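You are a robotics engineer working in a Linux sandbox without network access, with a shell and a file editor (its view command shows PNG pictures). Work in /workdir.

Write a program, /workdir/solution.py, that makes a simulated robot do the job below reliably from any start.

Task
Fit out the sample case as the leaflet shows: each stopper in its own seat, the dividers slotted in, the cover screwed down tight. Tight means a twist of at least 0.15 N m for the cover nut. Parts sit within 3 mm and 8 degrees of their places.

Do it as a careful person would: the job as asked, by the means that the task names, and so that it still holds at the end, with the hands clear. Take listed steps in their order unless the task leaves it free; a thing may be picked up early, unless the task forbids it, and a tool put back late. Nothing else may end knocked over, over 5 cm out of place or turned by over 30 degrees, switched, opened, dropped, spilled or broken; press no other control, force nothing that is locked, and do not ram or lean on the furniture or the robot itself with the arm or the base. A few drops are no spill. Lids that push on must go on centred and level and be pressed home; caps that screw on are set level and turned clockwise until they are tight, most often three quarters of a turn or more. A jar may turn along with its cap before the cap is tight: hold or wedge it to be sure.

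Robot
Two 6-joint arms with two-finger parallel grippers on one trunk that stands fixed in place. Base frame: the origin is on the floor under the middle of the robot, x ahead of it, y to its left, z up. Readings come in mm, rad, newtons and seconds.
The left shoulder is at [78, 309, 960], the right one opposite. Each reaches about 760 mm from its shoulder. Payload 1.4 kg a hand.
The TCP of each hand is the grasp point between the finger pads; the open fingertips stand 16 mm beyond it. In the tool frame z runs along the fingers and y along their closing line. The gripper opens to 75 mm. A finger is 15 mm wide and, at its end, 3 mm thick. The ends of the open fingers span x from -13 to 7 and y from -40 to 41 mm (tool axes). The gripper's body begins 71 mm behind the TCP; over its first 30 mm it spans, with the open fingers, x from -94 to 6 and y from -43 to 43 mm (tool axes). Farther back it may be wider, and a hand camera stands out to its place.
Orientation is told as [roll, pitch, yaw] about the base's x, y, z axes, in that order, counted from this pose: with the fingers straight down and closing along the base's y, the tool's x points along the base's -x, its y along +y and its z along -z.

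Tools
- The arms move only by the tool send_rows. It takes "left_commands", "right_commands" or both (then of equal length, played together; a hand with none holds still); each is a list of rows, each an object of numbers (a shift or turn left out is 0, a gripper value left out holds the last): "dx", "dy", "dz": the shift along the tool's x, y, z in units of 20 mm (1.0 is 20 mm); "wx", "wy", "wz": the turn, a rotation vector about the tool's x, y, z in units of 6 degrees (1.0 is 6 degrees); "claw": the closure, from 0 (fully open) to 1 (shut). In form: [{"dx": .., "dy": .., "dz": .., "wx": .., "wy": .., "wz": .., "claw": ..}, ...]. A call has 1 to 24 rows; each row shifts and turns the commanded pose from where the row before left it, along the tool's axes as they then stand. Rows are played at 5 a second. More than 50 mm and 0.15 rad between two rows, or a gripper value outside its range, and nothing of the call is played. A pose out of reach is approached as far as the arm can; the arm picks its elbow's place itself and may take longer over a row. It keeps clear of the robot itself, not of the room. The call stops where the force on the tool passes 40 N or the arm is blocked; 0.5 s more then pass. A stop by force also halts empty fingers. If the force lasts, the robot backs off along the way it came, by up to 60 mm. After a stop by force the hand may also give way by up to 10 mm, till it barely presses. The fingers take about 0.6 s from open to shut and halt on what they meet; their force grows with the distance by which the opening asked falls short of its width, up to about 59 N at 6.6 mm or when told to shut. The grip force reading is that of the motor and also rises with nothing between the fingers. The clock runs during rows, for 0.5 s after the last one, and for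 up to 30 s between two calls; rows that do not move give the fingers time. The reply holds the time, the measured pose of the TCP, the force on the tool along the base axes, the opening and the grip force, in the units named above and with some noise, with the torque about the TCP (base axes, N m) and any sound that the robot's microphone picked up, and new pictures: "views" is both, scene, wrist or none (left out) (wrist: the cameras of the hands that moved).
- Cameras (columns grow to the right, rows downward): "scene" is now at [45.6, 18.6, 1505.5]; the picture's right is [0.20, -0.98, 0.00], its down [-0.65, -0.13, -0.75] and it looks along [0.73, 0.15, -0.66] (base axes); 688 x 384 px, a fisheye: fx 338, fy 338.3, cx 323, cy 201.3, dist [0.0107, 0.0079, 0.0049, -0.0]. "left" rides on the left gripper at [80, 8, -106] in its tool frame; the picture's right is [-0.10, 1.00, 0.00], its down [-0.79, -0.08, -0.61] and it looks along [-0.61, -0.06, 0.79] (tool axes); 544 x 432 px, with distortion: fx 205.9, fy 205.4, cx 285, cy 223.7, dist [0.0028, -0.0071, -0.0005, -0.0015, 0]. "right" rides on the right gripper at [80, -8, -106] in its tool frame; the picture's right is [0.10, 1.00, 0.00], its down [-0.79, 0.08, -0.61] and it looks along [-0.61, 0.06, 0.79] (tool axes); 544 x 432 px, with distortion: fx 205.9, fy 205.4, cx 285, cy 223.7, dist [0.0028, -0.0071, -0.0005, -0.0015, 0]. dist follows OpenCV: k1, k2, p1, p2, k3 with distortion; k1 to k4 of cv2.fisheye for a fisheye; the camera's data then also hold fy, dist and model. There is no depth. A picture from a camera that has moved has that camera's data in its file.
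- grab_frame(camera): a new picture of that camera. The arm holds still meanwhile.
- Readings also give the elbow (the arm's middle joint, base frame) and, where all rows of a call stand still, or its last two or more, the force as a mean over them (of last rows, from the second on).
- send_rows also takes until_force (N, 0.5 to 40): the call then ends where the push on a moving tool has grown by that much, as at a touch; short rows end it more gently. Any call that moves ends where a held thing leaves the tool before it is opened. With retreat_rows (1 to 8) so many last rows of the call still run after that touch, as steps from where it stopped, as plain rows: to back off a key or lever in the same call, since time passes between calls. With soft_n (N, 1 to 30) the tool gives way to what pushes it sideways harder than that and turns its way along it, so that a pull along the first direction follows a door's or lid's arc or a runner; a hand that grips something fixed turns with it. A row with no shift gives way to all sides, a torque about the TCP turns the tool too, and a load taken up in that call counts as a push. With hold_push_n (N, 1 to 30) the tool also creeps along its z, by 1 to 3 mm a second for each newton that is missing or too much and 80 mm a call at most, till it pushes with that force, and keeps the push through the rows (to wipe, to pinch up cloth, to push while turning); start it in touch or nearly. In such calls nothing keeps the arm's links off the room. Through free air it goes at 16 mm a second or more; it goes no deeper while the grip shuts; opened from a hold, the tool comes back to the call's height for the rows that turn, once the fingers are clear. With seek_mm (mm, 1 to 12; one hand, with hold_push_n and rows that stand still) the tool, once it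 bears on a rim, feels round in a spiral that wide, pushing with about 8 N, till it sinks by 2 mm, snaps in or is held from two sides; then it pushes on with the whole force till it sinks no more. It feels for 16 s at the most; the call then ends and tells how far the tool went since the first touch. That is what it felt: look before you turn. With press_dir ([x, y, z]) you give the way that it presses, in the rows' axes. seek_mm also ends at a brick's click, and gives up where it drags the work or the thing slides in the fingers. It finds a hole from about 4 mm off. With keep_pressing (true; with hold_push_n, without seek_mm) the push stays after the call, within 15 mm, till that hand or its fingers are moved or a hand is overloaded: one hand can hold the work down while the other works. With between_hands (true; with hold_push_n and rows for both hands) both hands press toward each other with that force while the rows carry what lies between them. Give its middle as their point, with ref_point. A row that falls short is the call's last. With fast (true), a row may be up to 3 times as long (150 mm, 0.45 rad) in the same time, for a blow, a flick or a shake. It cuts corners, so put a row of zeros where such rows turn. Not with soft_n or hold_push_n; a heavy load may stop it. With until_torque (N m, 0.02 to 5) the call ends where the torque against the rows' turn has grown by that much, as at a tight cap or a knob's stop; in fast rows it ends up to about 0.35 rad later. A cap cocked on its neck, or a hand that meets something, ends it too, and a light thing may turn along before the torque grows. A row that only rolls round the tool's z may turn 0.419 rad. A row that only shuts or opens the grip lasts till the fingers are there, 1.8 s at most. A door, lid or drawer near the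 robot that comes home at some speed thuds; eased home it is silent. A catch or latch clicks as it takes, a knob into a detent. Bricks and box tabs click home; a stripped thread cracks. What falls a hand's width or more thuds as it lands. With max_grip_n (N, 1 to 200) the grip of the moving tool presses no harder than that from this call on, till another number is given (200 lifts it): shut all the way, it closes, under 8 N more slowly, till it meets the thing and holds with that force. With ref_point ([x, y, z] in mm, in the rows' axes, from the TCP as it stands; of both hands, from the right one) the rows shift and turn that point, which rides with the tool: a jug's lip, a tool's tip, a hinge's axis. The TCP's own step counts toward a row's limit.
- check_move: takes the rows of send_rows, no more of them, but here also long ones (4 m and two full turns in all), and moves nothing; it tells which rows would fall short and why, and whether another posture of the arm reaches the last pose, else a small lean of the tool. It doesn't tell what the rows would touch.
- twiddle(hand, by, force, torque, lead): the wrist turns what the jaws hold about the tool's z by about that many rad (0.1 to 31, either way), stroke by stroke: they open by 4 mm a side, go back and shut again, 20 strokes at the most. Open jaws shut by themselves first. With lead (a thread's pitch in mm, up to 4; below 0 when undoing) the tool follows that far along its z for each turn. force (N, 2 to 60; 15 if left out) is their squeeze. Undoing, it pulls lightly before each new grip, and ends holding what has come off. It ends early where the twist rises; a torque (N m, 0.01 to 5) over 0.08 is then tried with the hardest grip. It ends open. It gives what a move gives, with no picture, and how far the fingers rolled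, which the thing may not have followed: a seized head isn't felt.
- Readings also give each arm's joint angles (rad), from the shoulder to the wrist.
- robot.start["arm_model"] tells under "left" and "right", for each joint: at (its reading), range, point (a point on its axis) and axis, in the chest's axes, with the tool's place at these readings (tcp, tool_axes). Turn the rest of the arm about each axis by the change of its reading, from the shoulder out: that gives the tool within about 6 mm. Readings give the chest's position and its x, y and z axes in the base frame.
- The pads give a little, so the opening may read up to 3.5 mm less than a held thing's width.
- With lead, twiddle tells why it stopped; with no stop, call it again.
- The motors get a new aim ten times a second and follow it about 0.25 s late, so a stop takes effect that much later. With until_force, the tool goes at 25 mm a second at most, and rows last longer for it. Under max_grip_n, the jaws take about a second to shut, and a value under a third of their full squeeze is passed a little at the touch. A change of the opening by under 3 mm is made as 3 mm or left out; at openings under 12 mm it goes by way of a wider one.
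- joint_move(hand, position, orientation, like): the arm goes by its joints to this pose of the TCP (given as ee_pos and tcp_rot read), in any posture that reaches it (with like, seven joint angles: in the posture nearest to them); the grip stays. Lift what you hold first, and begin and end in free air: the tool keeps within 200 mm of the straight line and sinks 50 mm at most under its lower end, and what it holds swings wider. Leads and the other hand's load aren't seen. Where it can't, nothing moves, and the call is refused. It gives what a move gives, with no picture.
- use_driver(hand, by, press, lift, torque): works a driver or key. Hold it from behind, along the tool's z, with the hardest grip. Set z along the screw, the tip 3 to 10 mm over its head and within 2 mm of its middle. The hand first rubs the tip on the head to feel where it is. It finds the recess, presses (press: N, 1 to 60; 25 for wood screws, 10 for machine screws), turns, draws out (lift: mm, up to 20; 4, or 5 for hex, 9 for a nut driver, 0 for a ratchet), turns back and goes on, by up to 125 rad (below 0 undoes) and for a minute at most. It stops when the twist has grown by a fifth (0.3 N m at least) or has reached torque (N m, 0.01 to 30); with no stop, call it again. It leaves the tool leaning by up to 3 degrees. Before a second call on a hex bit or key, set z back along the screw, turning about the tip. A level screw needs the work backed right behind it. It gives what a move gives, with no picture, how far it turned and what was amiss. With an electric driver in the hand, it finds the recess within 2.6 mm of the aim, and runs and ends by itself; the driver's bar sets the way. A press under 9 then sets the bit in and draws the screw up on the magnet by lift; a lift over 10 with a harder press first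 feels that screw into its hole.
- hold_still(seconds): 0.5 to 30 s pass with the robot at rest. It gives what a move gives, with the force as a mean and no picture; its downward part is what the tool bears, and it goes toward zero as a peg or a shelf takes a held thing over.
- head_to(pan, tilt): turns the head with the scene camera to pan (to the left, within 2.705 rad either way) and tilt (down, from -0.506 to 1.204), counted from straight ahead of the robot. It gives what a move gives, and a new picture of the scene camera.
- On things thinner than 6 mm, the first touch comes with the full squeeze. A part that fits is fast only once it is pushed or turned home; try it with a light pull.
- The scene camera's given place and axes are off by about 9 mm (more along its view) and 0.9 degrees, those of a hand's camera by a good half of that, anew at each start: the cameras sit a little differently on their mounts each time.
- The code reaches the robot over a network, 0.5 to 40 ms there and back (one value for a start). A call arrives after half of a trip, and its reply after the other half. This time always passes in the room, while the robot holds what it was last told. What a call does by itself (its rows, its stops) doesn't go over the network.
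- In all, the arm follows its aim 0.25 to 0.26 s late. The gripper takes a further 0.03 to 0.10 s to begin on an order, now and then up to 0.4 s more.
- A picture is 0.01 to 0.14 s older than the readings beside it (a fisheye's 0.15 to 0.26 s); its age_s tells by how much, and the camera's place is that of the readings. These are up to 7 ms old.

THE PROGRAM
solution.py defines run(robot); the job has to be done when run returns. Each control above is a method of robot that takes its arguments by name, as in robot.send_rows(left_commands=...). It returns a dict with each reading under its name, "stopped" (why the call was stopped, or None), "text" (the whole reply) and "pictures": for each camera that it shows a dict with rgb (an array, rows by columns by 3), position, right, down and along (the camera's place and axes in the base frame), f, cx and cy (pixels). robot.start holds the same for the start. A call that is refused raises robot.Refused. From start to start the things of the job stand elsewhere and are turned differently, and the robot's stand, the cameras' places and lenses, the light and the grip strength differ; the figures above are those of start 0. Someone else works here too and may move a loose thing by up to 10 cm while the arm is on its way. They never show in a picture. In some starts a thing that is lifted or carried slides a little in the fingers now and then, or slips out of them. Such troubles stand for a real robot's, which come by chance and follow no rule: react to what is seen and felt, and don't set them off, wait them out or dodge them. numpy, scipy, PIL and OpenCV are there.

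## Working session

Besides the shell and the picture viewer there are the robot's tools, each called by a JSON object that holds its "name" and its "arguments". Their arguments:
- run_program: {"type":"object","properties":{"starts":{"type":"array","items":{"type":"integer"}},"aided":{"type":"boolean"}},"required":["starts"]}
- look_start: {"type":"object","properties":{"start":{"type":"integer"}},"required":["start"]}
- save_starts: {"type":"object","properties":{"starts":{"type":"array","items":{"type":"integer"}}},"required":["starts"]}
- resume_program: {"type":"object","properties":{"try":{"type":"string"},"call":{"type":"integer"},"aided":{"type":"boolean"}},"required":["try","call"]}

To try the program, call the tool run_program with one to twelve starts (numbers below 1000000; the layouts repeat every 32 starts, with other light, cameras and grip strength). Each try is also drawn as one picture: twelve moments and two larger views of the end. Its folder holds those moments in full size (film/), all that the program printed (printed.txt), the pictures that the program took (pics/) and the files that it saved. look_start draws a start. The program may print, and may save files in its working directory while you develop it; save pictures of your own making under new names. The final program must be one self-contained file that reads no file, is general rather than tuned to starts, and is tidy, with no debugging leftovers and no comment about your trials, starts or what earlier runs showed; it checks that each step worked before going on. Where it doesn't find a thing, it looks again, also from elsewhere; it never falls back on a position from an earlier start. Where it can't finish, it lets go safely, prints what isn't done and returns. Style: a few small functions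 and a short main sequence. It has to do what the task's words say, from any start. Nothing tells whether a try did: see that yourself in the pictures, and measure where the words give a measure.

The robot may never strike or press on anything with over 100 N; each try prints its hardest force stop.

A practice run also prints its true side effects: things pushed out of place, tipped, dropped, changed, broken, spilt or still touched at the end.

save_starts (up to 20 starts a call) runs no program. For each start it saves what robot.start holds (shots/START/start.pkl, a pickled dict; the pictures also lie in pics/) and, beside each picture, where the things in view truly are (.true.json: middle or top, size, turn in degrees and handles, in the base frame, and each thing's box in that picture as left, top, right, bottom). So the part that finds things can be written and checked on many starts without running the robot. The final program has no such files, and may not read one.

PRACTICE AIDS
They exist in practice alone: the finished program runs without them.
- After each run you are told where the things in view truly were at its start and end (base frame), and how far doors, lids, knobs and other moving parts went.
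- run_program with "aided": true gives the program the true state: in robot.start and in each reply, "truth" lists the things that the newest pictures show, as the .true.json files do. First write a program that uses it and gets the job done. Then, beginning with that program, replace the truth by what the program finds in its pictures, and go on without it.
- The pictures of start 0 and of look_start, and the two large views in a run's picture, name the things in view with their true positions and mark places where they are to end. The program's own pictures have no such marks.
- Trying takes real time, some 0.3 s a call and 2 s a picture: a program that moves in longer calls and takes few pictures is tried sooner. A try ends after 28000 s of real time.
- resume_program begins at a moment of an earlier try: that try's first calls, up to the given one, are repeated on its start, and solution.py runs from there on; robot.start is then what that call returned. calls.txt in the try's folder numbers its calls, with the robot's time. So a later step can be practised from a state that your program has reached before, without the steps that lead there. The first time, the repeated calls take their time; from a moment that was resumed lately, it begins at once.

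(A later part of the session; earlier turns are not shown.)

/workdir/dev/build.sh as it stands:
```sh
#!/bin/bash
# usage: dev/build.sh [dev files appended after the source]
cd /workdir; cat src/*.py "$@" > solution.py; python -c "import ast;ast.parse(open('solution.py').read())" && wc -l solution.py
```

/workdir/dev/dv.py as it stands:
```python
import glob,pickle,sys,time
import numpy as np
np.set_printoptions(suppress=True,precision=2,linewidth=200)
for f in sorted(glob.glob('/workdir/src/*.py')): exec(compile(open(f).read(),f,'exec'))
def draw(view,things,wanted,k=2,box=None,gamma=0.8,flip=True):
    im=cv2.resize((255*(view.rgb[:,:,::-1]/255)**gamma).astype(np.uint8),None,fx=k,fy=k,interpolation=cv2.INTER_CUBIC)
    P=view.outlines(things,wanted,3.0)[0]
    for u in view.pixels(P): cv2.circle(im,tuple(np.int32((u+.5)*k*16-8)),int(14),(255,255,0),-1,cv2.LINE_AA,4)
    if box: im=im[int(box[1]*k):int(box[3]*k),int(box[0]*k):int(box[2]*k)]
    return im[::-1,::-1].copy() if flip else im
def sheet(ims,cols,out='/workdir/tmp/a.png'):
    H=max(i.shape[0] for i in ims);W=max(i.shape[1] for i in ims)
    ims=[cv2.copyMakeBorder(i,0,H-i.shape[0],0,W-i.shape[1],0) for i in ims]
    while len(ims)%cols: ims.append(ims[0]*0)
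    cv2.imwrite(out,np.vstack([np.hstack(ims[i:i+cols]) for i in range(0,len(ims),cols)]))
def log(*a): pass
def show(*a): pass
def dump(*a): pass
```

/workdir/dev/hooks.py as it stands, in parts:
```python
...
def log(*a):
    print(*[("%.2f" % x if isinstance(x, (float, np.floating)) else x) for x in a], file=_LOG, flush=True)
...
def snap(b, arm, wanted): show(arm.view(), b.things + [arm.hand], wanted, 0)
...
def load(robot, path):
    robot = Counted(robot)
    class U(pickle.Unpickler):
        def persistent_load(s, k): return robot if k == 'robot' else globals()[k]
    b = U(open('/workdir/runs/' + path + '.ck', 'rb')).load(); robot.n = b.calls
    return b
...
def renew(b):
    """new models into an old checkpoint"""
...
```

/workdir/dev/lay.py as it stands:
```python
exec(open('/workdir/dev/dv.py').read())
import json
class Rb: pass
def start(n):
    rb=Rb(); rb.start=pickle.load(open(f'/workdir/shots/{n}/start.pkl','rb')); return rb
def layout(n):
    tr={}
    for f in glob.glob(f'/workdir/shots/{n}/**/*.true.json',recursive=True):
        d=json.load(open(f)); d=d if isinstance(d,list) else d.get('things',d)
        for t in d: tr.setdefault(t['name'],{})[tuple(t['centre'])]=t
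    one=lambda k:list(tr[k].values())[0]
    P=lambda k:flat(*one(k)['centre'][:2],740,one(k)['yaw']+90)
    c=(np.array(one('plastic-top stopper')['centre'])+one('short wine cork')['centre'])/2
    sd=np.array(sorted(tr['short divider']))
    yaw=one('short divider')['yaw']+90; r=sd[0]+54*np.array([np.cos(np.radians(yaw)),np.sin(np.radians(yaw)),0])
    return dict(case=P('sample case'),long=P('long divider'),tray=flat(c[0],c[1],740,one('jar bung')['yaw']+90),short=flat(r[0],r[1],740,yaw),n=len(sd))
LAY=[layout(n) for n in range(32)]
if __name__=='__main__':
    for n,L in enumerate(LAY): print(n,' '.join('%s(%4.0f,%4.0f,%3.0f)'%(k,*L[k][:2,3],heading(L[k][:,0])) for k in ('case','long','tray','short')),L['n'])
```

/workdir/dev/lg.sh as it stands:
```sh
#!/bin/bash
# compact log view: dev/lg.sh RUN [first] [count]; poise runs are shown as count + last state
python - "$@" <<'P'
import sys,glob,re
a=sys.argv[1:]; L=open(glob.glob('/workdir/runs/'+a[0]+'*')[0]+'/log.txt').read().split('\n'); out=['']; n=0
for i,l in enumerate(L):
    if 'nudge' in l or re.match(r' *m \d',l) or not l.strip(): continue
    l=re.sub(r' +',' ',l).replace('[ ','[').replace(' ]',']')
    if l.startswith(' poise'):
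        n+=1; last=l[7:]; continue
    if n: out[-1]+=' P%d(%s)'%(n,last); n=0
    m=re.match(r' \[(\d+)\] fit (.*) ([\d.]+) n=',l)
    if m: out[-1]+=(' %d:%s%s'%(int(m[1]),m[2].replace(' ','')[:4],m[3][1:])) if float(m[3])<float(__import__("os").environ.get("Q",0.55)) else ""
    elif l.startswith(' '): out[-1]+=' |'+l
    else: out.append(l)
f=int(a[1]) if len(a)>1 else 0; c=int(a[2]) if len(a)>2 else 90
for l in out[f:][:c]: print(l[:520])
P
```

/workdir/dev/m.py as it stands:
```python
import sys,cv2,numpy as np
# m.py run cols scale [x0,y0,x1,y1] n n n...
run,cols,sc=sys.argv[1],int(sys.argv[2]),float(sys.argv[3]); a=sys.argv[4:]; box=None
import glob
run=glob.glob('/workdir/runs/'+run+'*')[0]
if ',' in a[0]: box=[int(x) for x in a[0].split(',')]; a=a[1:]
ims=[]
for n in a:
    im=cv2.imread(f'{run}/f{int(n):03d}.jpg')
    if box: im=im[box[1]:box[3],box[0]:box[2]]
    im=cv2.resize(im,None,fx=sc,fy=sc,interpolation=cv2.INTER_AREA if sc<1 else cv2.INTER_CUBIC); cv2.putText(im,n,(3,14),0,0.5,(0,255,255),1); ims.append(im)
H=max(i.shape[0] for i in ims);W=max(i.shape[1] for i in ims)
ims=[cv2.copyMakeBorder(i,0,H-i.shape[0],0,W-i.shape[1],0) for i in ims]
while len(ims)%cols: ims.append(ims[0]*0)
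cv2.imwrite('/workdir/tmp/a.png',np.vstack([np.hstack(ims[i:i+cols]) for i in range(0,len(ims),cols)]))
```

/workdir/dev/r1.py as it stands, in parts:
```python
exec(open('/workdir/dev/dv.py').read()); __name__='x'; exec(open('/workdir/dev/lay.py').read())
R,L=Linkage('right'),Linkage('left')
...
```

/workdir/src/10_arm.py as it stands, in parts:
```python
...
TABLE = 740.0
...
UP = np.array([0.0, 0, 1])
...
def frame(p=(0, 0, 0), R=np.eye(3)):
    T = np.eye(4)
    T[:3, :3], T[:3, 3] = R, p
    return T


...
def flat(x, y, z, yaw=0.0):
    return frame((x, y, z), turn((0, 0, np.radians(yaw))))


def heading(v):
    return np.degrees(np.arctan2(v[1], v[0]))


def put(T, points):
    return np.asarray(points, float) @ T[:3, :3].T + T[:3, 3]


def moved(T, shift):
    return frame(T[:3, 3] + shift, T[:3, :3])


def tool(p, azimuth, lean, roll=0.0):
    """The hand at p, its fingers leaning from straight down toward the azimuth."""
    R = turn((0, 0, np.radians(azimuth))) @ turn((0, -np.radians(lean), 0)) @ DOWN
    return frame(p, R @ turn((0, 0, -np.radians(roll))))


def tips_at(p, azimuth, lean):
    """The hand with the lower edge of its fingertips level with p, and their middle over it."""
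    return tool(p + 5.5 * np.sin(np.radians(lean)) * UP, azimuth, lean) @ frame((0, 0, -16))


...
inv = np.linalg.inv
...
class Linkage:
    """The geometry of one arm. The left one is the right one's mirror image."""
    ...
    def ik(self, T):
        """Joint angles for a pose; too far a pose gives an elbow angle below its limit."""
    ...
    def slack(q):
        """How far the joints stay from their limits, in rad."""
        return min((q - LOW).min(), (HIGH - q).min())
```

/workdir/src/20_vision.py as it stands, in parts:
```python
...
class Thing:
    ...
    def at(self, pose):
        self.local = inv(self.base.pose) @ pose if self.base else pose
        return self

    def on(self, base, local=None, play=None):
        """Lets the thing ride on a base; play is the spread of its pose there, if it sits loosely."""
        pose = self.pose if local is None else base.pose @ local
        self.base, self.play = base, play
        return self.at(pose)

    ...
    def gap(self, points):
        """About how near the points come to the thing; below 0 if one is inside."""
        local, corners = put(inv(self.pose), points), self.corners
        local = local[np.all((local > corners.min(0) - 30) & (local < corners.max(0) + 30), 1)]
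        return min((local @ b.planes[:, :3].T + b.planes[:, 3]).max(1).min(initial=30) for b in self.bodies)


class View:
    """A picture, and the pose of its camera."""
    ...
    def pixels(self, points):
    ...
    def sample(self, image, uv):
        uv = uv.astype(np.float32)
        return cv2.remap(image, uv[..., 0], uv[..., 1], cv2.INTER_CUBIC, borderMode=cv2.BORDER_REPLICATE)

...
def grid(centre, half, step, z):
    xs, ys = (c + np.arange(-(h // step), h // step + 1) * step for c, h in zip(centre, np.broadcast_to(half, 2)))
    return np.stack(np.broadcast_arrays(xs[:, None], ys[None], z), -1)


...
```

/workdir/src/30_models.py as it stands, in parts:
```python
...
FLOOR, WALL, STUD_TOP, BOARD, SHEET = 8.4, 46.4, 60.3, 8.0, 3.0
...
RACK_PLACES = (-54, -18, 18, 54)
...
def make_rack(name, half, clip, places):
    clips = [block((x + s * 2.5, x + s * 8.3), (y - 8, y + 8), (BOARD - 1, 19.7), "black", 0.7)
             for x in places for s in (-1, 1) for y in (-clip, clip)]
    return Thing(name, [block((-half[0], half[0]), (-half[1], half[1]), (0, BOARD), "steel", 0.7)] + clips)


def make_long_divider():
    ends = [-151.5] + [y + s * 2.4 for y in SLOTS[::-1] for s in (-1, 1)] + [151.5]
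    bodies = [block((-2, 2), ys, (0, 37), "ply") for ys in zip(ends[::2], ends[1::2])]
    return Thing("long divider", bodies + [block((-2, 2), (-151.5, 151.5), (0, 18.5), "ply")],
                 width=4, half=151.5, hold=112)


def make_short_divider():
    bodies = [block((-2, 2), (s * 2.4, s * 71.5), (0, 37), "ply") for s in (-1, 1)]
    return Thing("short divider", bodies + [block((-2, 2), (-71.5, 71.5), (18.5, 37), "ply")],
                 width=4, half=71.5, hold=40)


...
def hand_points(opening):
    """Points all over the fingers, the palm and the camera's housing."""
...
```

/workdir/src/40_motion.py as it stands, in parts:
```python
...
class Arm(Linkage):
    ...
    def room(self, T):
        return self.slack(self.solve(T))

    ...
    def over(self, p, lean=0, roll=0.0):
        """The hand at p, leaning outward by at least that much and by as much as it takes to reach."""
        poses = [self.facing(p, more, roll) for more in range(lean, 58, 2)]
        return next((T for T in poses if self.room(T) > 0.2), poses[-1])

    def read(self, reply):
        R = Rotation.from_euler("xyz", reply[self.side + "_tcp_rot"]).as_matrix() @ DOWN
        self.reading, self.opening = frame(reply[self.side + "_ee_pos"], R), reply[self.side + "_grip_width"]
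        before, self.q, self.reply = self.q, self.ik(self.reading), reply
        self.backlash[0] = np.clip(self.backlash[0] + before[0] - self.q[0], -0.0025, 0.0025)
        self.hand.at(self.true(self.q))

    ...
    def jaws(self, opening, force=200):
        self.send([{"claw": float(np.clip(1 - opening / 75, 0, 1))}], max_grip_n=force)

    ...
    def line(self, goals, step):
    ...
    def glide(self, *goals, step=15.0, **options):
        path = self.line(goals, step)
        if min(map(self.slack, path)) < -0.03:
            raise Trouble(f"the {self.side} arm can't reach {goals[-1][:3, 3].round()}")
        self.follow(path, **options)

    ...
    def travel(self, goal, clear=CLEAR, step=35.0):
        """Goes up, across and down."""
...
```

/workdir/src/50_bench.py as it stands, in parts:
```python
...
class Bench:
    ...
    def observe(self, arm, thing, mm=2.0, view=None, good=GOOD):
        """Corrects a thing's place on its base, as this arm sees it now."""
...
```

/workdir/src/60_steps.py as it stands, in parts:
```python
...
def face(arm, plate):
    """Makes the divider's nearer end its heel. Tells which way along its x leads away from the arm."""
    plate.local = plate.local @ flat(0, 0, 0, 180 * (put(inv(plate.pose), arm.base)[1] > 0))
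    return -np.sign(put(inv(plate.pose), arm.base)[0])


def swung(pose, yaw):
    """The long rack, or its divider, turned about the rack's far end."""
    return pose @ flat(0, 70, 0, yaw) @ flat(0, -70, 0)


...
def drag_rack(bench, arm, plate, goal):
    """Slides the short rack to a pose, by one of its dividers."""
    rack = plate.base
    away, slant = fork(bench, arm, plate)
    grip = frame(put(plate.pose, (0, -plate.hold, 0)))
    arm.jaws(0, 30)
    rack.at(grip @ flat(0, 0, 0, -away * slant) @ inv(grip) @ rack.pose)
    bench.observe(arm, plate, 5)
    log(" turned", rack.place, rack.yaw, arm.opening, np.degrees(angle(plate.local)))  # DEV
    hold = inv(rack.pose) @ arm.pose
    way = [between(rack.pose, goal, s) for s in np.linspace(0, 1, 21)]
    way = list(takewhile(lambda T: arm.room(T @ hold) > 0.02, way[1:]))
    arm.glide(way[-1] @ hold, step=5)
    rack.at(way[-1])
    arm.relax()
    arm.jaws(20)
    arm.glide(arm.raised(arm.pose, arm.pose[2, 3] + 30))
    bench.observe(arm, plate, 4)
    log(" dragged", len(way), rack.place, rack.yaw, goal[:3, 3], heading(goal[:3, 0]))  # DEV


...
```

View /workdir/tmp/a.png

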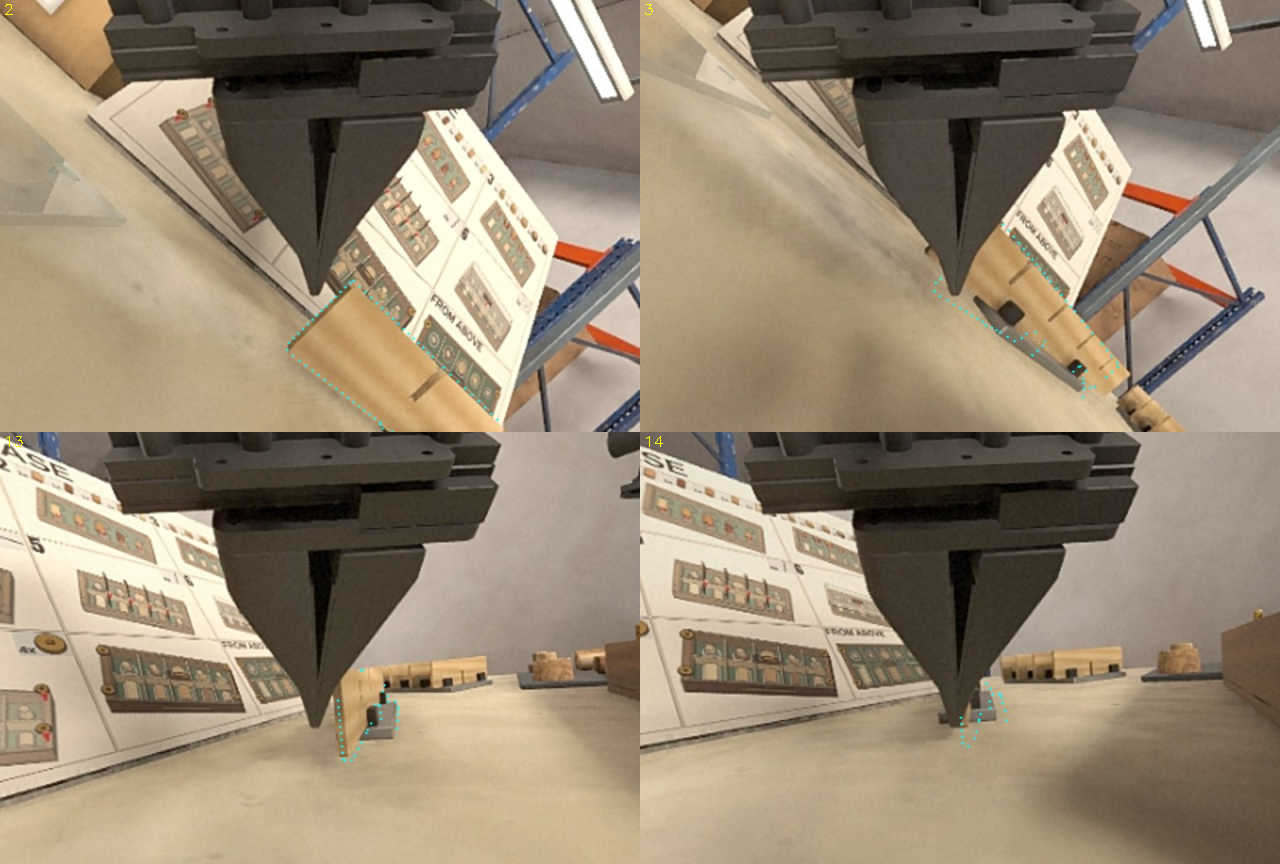

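```bash
cd /workdir && cat > dev/x10.py <<'E'
def main(robot):
    b=renew(load(robot,'018_start0/drawn')); arm=b.left; plate=b.long_divider
    away=face(arm,plate); W=40; S=64
    hook=lambda yaw,slant,lean=62,roll=60: swung(plate.pose,-away*yaw)@flat(0,0.1*yaw-plate.half,20,90-away*slant)@tool((3,-6*away,0),0,lean,-away*roll)@frame((0,away*W/2,0))
    clear=lambda T,back: moved(T,-10*plate.pose[:3,1]-back*T[:3,2])
    arm.jaws(W); arm.travel(clear(hook(0,S),45)); b.observe(arm,plate,3)
    log('room',arm.room(hook(0,S)),'low',put(hook(0,S),hand_points(W))[:,2].min())
    arm.glide(clear(hook(0,S),30),clear(hook(0,S),0),step=6); snap(b,arm,[plate.base,plate])
    for yaw in range(0,15,2):
        T=hook(yaw,max(S-2*yaw,30)); arm.glide(T,step=5)
        log(yaw,'off',arm.pose[:3,3]-T[:3,3],put(swung(plate.pose,-away*yaw),(0,-151.5,0))[:2])
        t=[x for x in robot.grab_frame(camera='scene')['truth'] if x['name']=='long divider'][0]
        y=np.radians(t['yaw']+90); log(' true',t['centre'],t['yaw']+90,np.array(t['centre'][:2])+151.5*np.array([-np.sin(y),np.cos(y)]))
        snap(b,arm,[plate.base,plate])
    arm.glide(moved(clear(arm.pose,0),6*away*plate.pose[:3,0]),clear(arm.pose,45),step=6)
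    arm.travel(arm.over(put(plate.pose,(-away*50,-40,75)),30)); snap(b,arm,[plate.base,plate])
E
dev/build.sh dev/hooks.py dev/x10.py
```

```text
1413 solution.py
```

{"name": "resume_program", "arguments": {"try": "018_start0", "call": 171, "aided": true}}

```text
start 0: the program ran to its end; ended at 264 s after 34 calls; force stops 0; side effects: none; picture: runs/030_start0/film.png
truly, at the start (base frame, mm): sample case middle [582.0, 12.0, 770.0], turned -90.0 degrees; long wine cork middle [457.0, -399.0, 760.0], turned -95.0 degrees; natural wine cork middle [470.0, -246.0, 760.0], turned -95.0 degrees; fat sparkling cork middle [452.0, -450.0, 763.0], turned -95.0 degrees; dark granule cork middle [465.0, -297.0, 759.0], turned -95.0 degrees; short wine cork middle [461.0, -348.0, 759.0], turned -95.0 degrees; plastic-top stopper middle [533.0, -354.0, 764.0], turned -95.0 degrees; wood-top stopper middle [524.0, -456.0, 765.0], turned -95.0 degrees; jar bung middle [542.0, -253.0, 760.0], turned -95.0 degrees; metal-top stopper middle [537.0, -303.0, 764.0], turned -95.0 degrees; tapered flask cork middle [528.0, -405.0, 764.0], turned -95.0 degrees; long divider middle [705.0, -27.0, 766.0], turned -88.0 degrees; short divider middle [642.0, -307.0, 766.0], turned -118.0 degrees; short divider middle [673.0, -324.0, 766.0], turned -118.0 degrees; short divider middle [705.0, -341.0, 766.0], turned -118.0 degrees; short divider middle [737.0, -358.0, 766.0], turned -118.0 degrees
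truly, at the end (base frame, mm): sample case middle [422.0, 1.0, 770.0], turned -86.0 degrees; long wine cork middle [457.0, -399.0, 760.0], turned -95.0 degrees; natural wine cork middle [470.0, -246.0, 760.0], turned -95.0 degrees; fat sparkling cork middle [452.0, -450.0, 763.0], turned -95.0 degrees; dark granule cork middle [465.0, -297.0, 759.0], turned -95.0 degrees; short wine cork middle [461.0, -348.0, 759.0], turned -95.0 degrees; plastic-top stopper middle [533.0, -354.0, 764.0], turned -95.0 degrees; wood-top stopper middle [524.0, -456.0, 765.0], turned -95.0 degrees; jar bung middle [542.0, -253.0, 760.0], turned -95.0 degrees; metal-top stopper middle [537.0, -303.0, 764.0], turned -95.0 degrees; tapered flask cork middle [528.0, -405.0, 764.0], turned -95.0 degrees; long divider middle [703.0, -36.0, 766.0], turned -82.0 degrees; short divider middle [642.0, -307.0, 766.0], turned -118.0 degrees; short divider middle [673.0, -324.0, 766.0], turned -118.0 degrees; short divider middle [705.0, -341.0, 766.0], turned -118.0 degrees; short divider middle [737.0, -358.0, 766.0], turned -118.0 degrees
```

```bash
cd /workdir && Q=0 dev/lg.sh 030; python dev/m.py 030 3 0.5 140,100,940,700 2 3 5 7 10 11
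```

```text
room 0.73 low 755.84
0 off [1.44 0.2 5.71] [695.84 139.27] | true [705.0, -27.0, 766.0] 2.00 [699.71 124.41]
2 off [-0. -1.67 -3.36] [688.13 138.75] | true [705.0, -29.0, 766.0] 2.00 [699.71 122.41]
4 off [-0.74 0.46 -7.35] [680.44 137.96] | true [703.0, -33.0, 766.0] 3.00 [695.07 118.29]
6 off [-0.11 -0.07 -6.81] [672.78 136.91] | true [702.0, -34.0, 767.0] 5.00 [688.8 116.92]
8 off [1.59 0.46 -4.66] [665.16 135.59] | true [702.0, -35.0, 767.0] 7.00 [683.54 115.37]
10 off [2.33 1.47 -2.96] [657.59 134.] | true [701.0, -36.0, 767.0] 8.00 [679.92 114.03]
12 off [2.27 0.62 -4.08] [650.09 132.15] | true [703.0, -36.0, 766.0] 8.00 [681.92 114.03]
14 off [0.68 1.26 -4.34] [642.65 130.04] | true [703.0, -36.0, 766.0] 8.00 [681.92 114.03]
```

View /workdir/tmp/a.png

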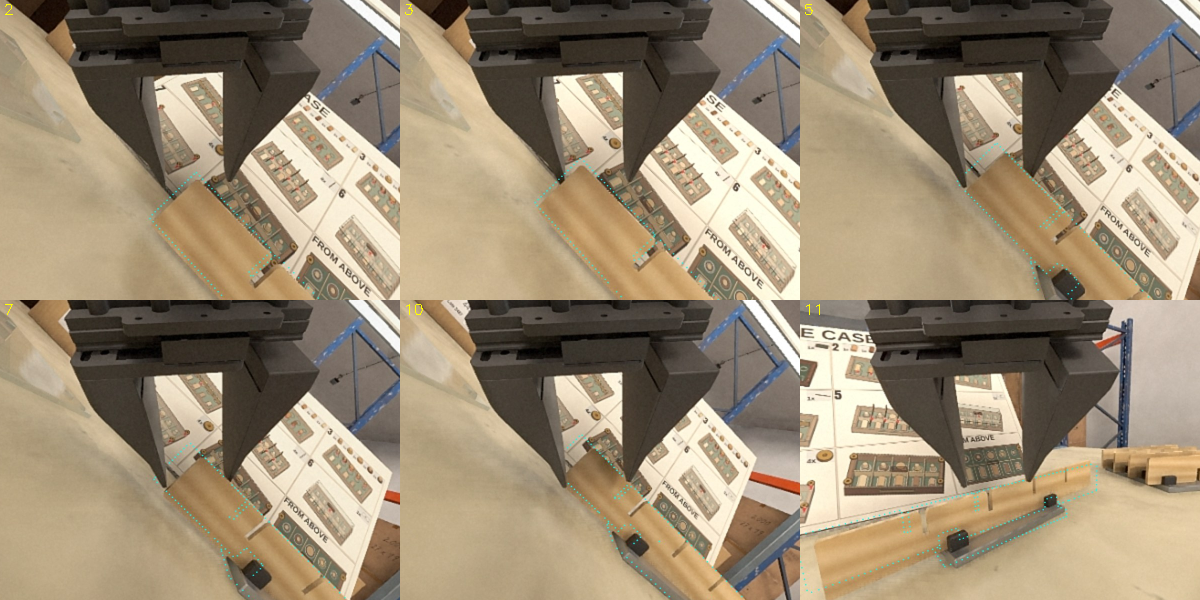

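```bash
cd /workdir && cat > dev/r2.py <<'E'
exec(open('/workdir/dev/dv.py').read()); __name__='x'; exec(open('/workdir/dev/lay.py').read())
R,L=Linkage('right'),Linkage('left')
room=lambda a,T:a.slack(a.ik(T))
rack=make_rack("short rack", (72, 55), 45, RACK_PLACES); sd=[make_short_divider().on(rack, flat(x, 0, BOARD)) for x in RACK_PLACES]
pl=make_long_divider()
opts=sorted(product(range(10,91,5),range(30,61,3),range(0,91,15)),key=lambda o:np.tan(np.radians(o[1]))*np.sin(np.radians(o[0])))
def hook(a,P,m=0.08,hold=130,e=14):
    if put(inv(P),a.base)[1]>0: P=P@flat(0,0,0,180)
    away=-np.sign(put(inv(P),a.base)[0]); pl.at(P)
    for d in range(0,60,1):
        Q=P@flat(0,0,0,-away*d)
        if max(room(a,moved(Q@tips_at((0,-112,24),90,l),20*UP)) for l in range(28,47,2))>0.1: break
    for s,l,r in opts:
      for w in (30,40,50):
        T=P@tool((away*5,-hold,37),90-away*s,l,away*r)@frame((-5.5,away*w/2,e/np.cos(np.radians(l))-16))
        if room(a,T)>m:
            pts=put(T,hand_points(w)); H=hand_points(w); front=pts[H[:,1]*away>0]
            g=min(t.gap(pts) for t in sd)
            if g>7 and pts[:,2].min()>748 and pl.gap(front)>4 and pl.gap(pts)>0: return int(np.degrees(np.arctan(np.tan(np.radians(l))*np.sin(np.radians(s))))),(s,l,r,w),d
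    return 99,d
for n,Y in enumerate(LAY):
    P=Y['long']@frame((0,0,8)); rack.at(Y['short'])
    print(n,P[:2,3].round(),round(heading(P[:,0])),'R',*hook(R,P),'  L',*hook(L,P))
E
python dev/r2.py
```

```text
0 [705. -27.] 2 R 27 (45, 36, 60, 40) 27   L 25 (25, 48, 45, 30) 25
1 [739.   5.] 2 R 99 37   L 38 (45, 48, 60, 30) 33
2 [730. -31.] 11 R 99 42   L 19 (15, 54, 30, 40) 23
3 [746. -13.] 6 R 99 43   L 37 (30, 57, 45, 30) 32
4 [753. -19.] -9 R 35 (40, 48, 45, 40) 30   L 99 50
5 [740.  25.] -8 R 31 (30, 51, 45, 30) 29   L 99 42
6 [722. -48.] -5 R 26 (30, 45, 30, 50) 24   L 99 38
7 [723.  39.] -6 R 25 (25, 48, 45, 40) 27   L 38 (45, 48, 60, 30) 35
8 [743.  31.] -9 R 31 (30, 51, 45, 30) 30   L 99 44
9 [728.  42.] -7 R 27 (25, 51, 45, 30) 27   L 48 (65, 51, 30, 50) 38
10 [737.  11.] -1 R 38 (45, 48, 60, 30) 34   L 40 (50, 48, 60, 30) 35
11 [740.  32.] 2 R 99 40   L 35 (45, 45, 60, 30) 32
12 [725.   5.] -2 R 32 (45, 42, 60, 30) 29   L 37 (50, 45, 60, 30) 33
13 [738. -28.] -2 R 35 (40, 48, 45, 40) 32   L 99 39
14 [743.  12.] 4 R 99 41   L 35 (45, 45, 60, 30) 32
15 [731.  50.] -5 R 33 (25, 57, 45, 30) 31   L 39 (65, 42, 75, 30) 36
16 [734. -48.] -6 R 26 (30, 45, 45, 40) 26   L 99 43
17 [732.  43.] -7 R 30 (25, 54, 30, 50) 29   L 50 (60, 54, 30, 50) 39
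18 [683.   7.] 0 R 18 (20, 45, 30, 50) 20   L 17 (15, 51, 30, 50) 20
19 [755. -12.] -3 R 99 37   L 99 45
20 [725.   0.] 0 R 35 (40, 48, 45, 40) 31   L 35 (45, 45, 60, 30) 31
21 [732. -20.] -6 R 26 (30, 45, 45, 40) 26   L 99 40
22 [750. -28.] -10 R 29 (35, 45, 45, 40) 27   L 99 51
23 [726. -68.] 9 R 39 (65, 42, 75, 30) 39   L 25 (25, 48, 45, 40) 27
24 [725.  38.] -5 R 30 (25, 54, 30, 50) 28   L 38 (45, 48, 60, 30) 35
25 [748.   0.] -4 R 40 (50, 48, 60, 30) 34   L 99 42
26 [748. -54.] -10 R 29 (30, 48, 30, 50) 26   L 99 54
27 [721. -41.] 10 R 50 (60, 54, 30, 50) 39   L 17 (15, 51, 30, 50) 22
28 [749.  30.] 8 R 99 49   L 31 (30, 51, 45, 30) 29
29 [750. -16.] 5 R 99 43   L 41 (35, 57, 45, 30) 35
30 [709.  10.] 0 R 29 (30, 48, 45, 30) 27   L 26 (30, 45, 45, 40) 26
31 [ 702. -105.] -7 R 14 (15, 45, 30, 50) 18   L 99 39
```

```bash
cd /workdir && cat > dev/r3.py <<'E'
exec(open('/workdir/dev/dv.py').read()); __name__='x'; exec(open('/workdir/dev/lay.py').read())
ims=[]
for n in (1,3,10,11,13,14,19,20,25,29,4,28,12,15,8,21):
    v=View(start(n).start['pictures']['scene']); A=grid((790,0),(130,240),1.5,TABLE)[::-1,::-1]
    im=np.uint8(np.clip(v.sample(v.rgb,v.pixels(A)),0,255))[:,:,::-1].copy()
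    uv=lambda p:(int((240-p[1])/1.5),int((920-p[0])/1.5))
    P=LAY[n]['long']; cv2.line(im,uv(put(P,(0,151,0))),uv(put(P,(0,-151,0))),(255,0,0),1)
    for x in (800,850): cv2.line(im,uv((x,240)),uv((x,200)),(0,0,255),1); cv2.line(im,uv((x,-240)),uv((x,-200)),(0,0,255),1)
    cv2.putText(im,str(n),(3,165),0,0.5,(0,0,0),1); ims.append(im)
sheet(ims,4)
E
python dev/r3.py
```

```text
(no output)
```

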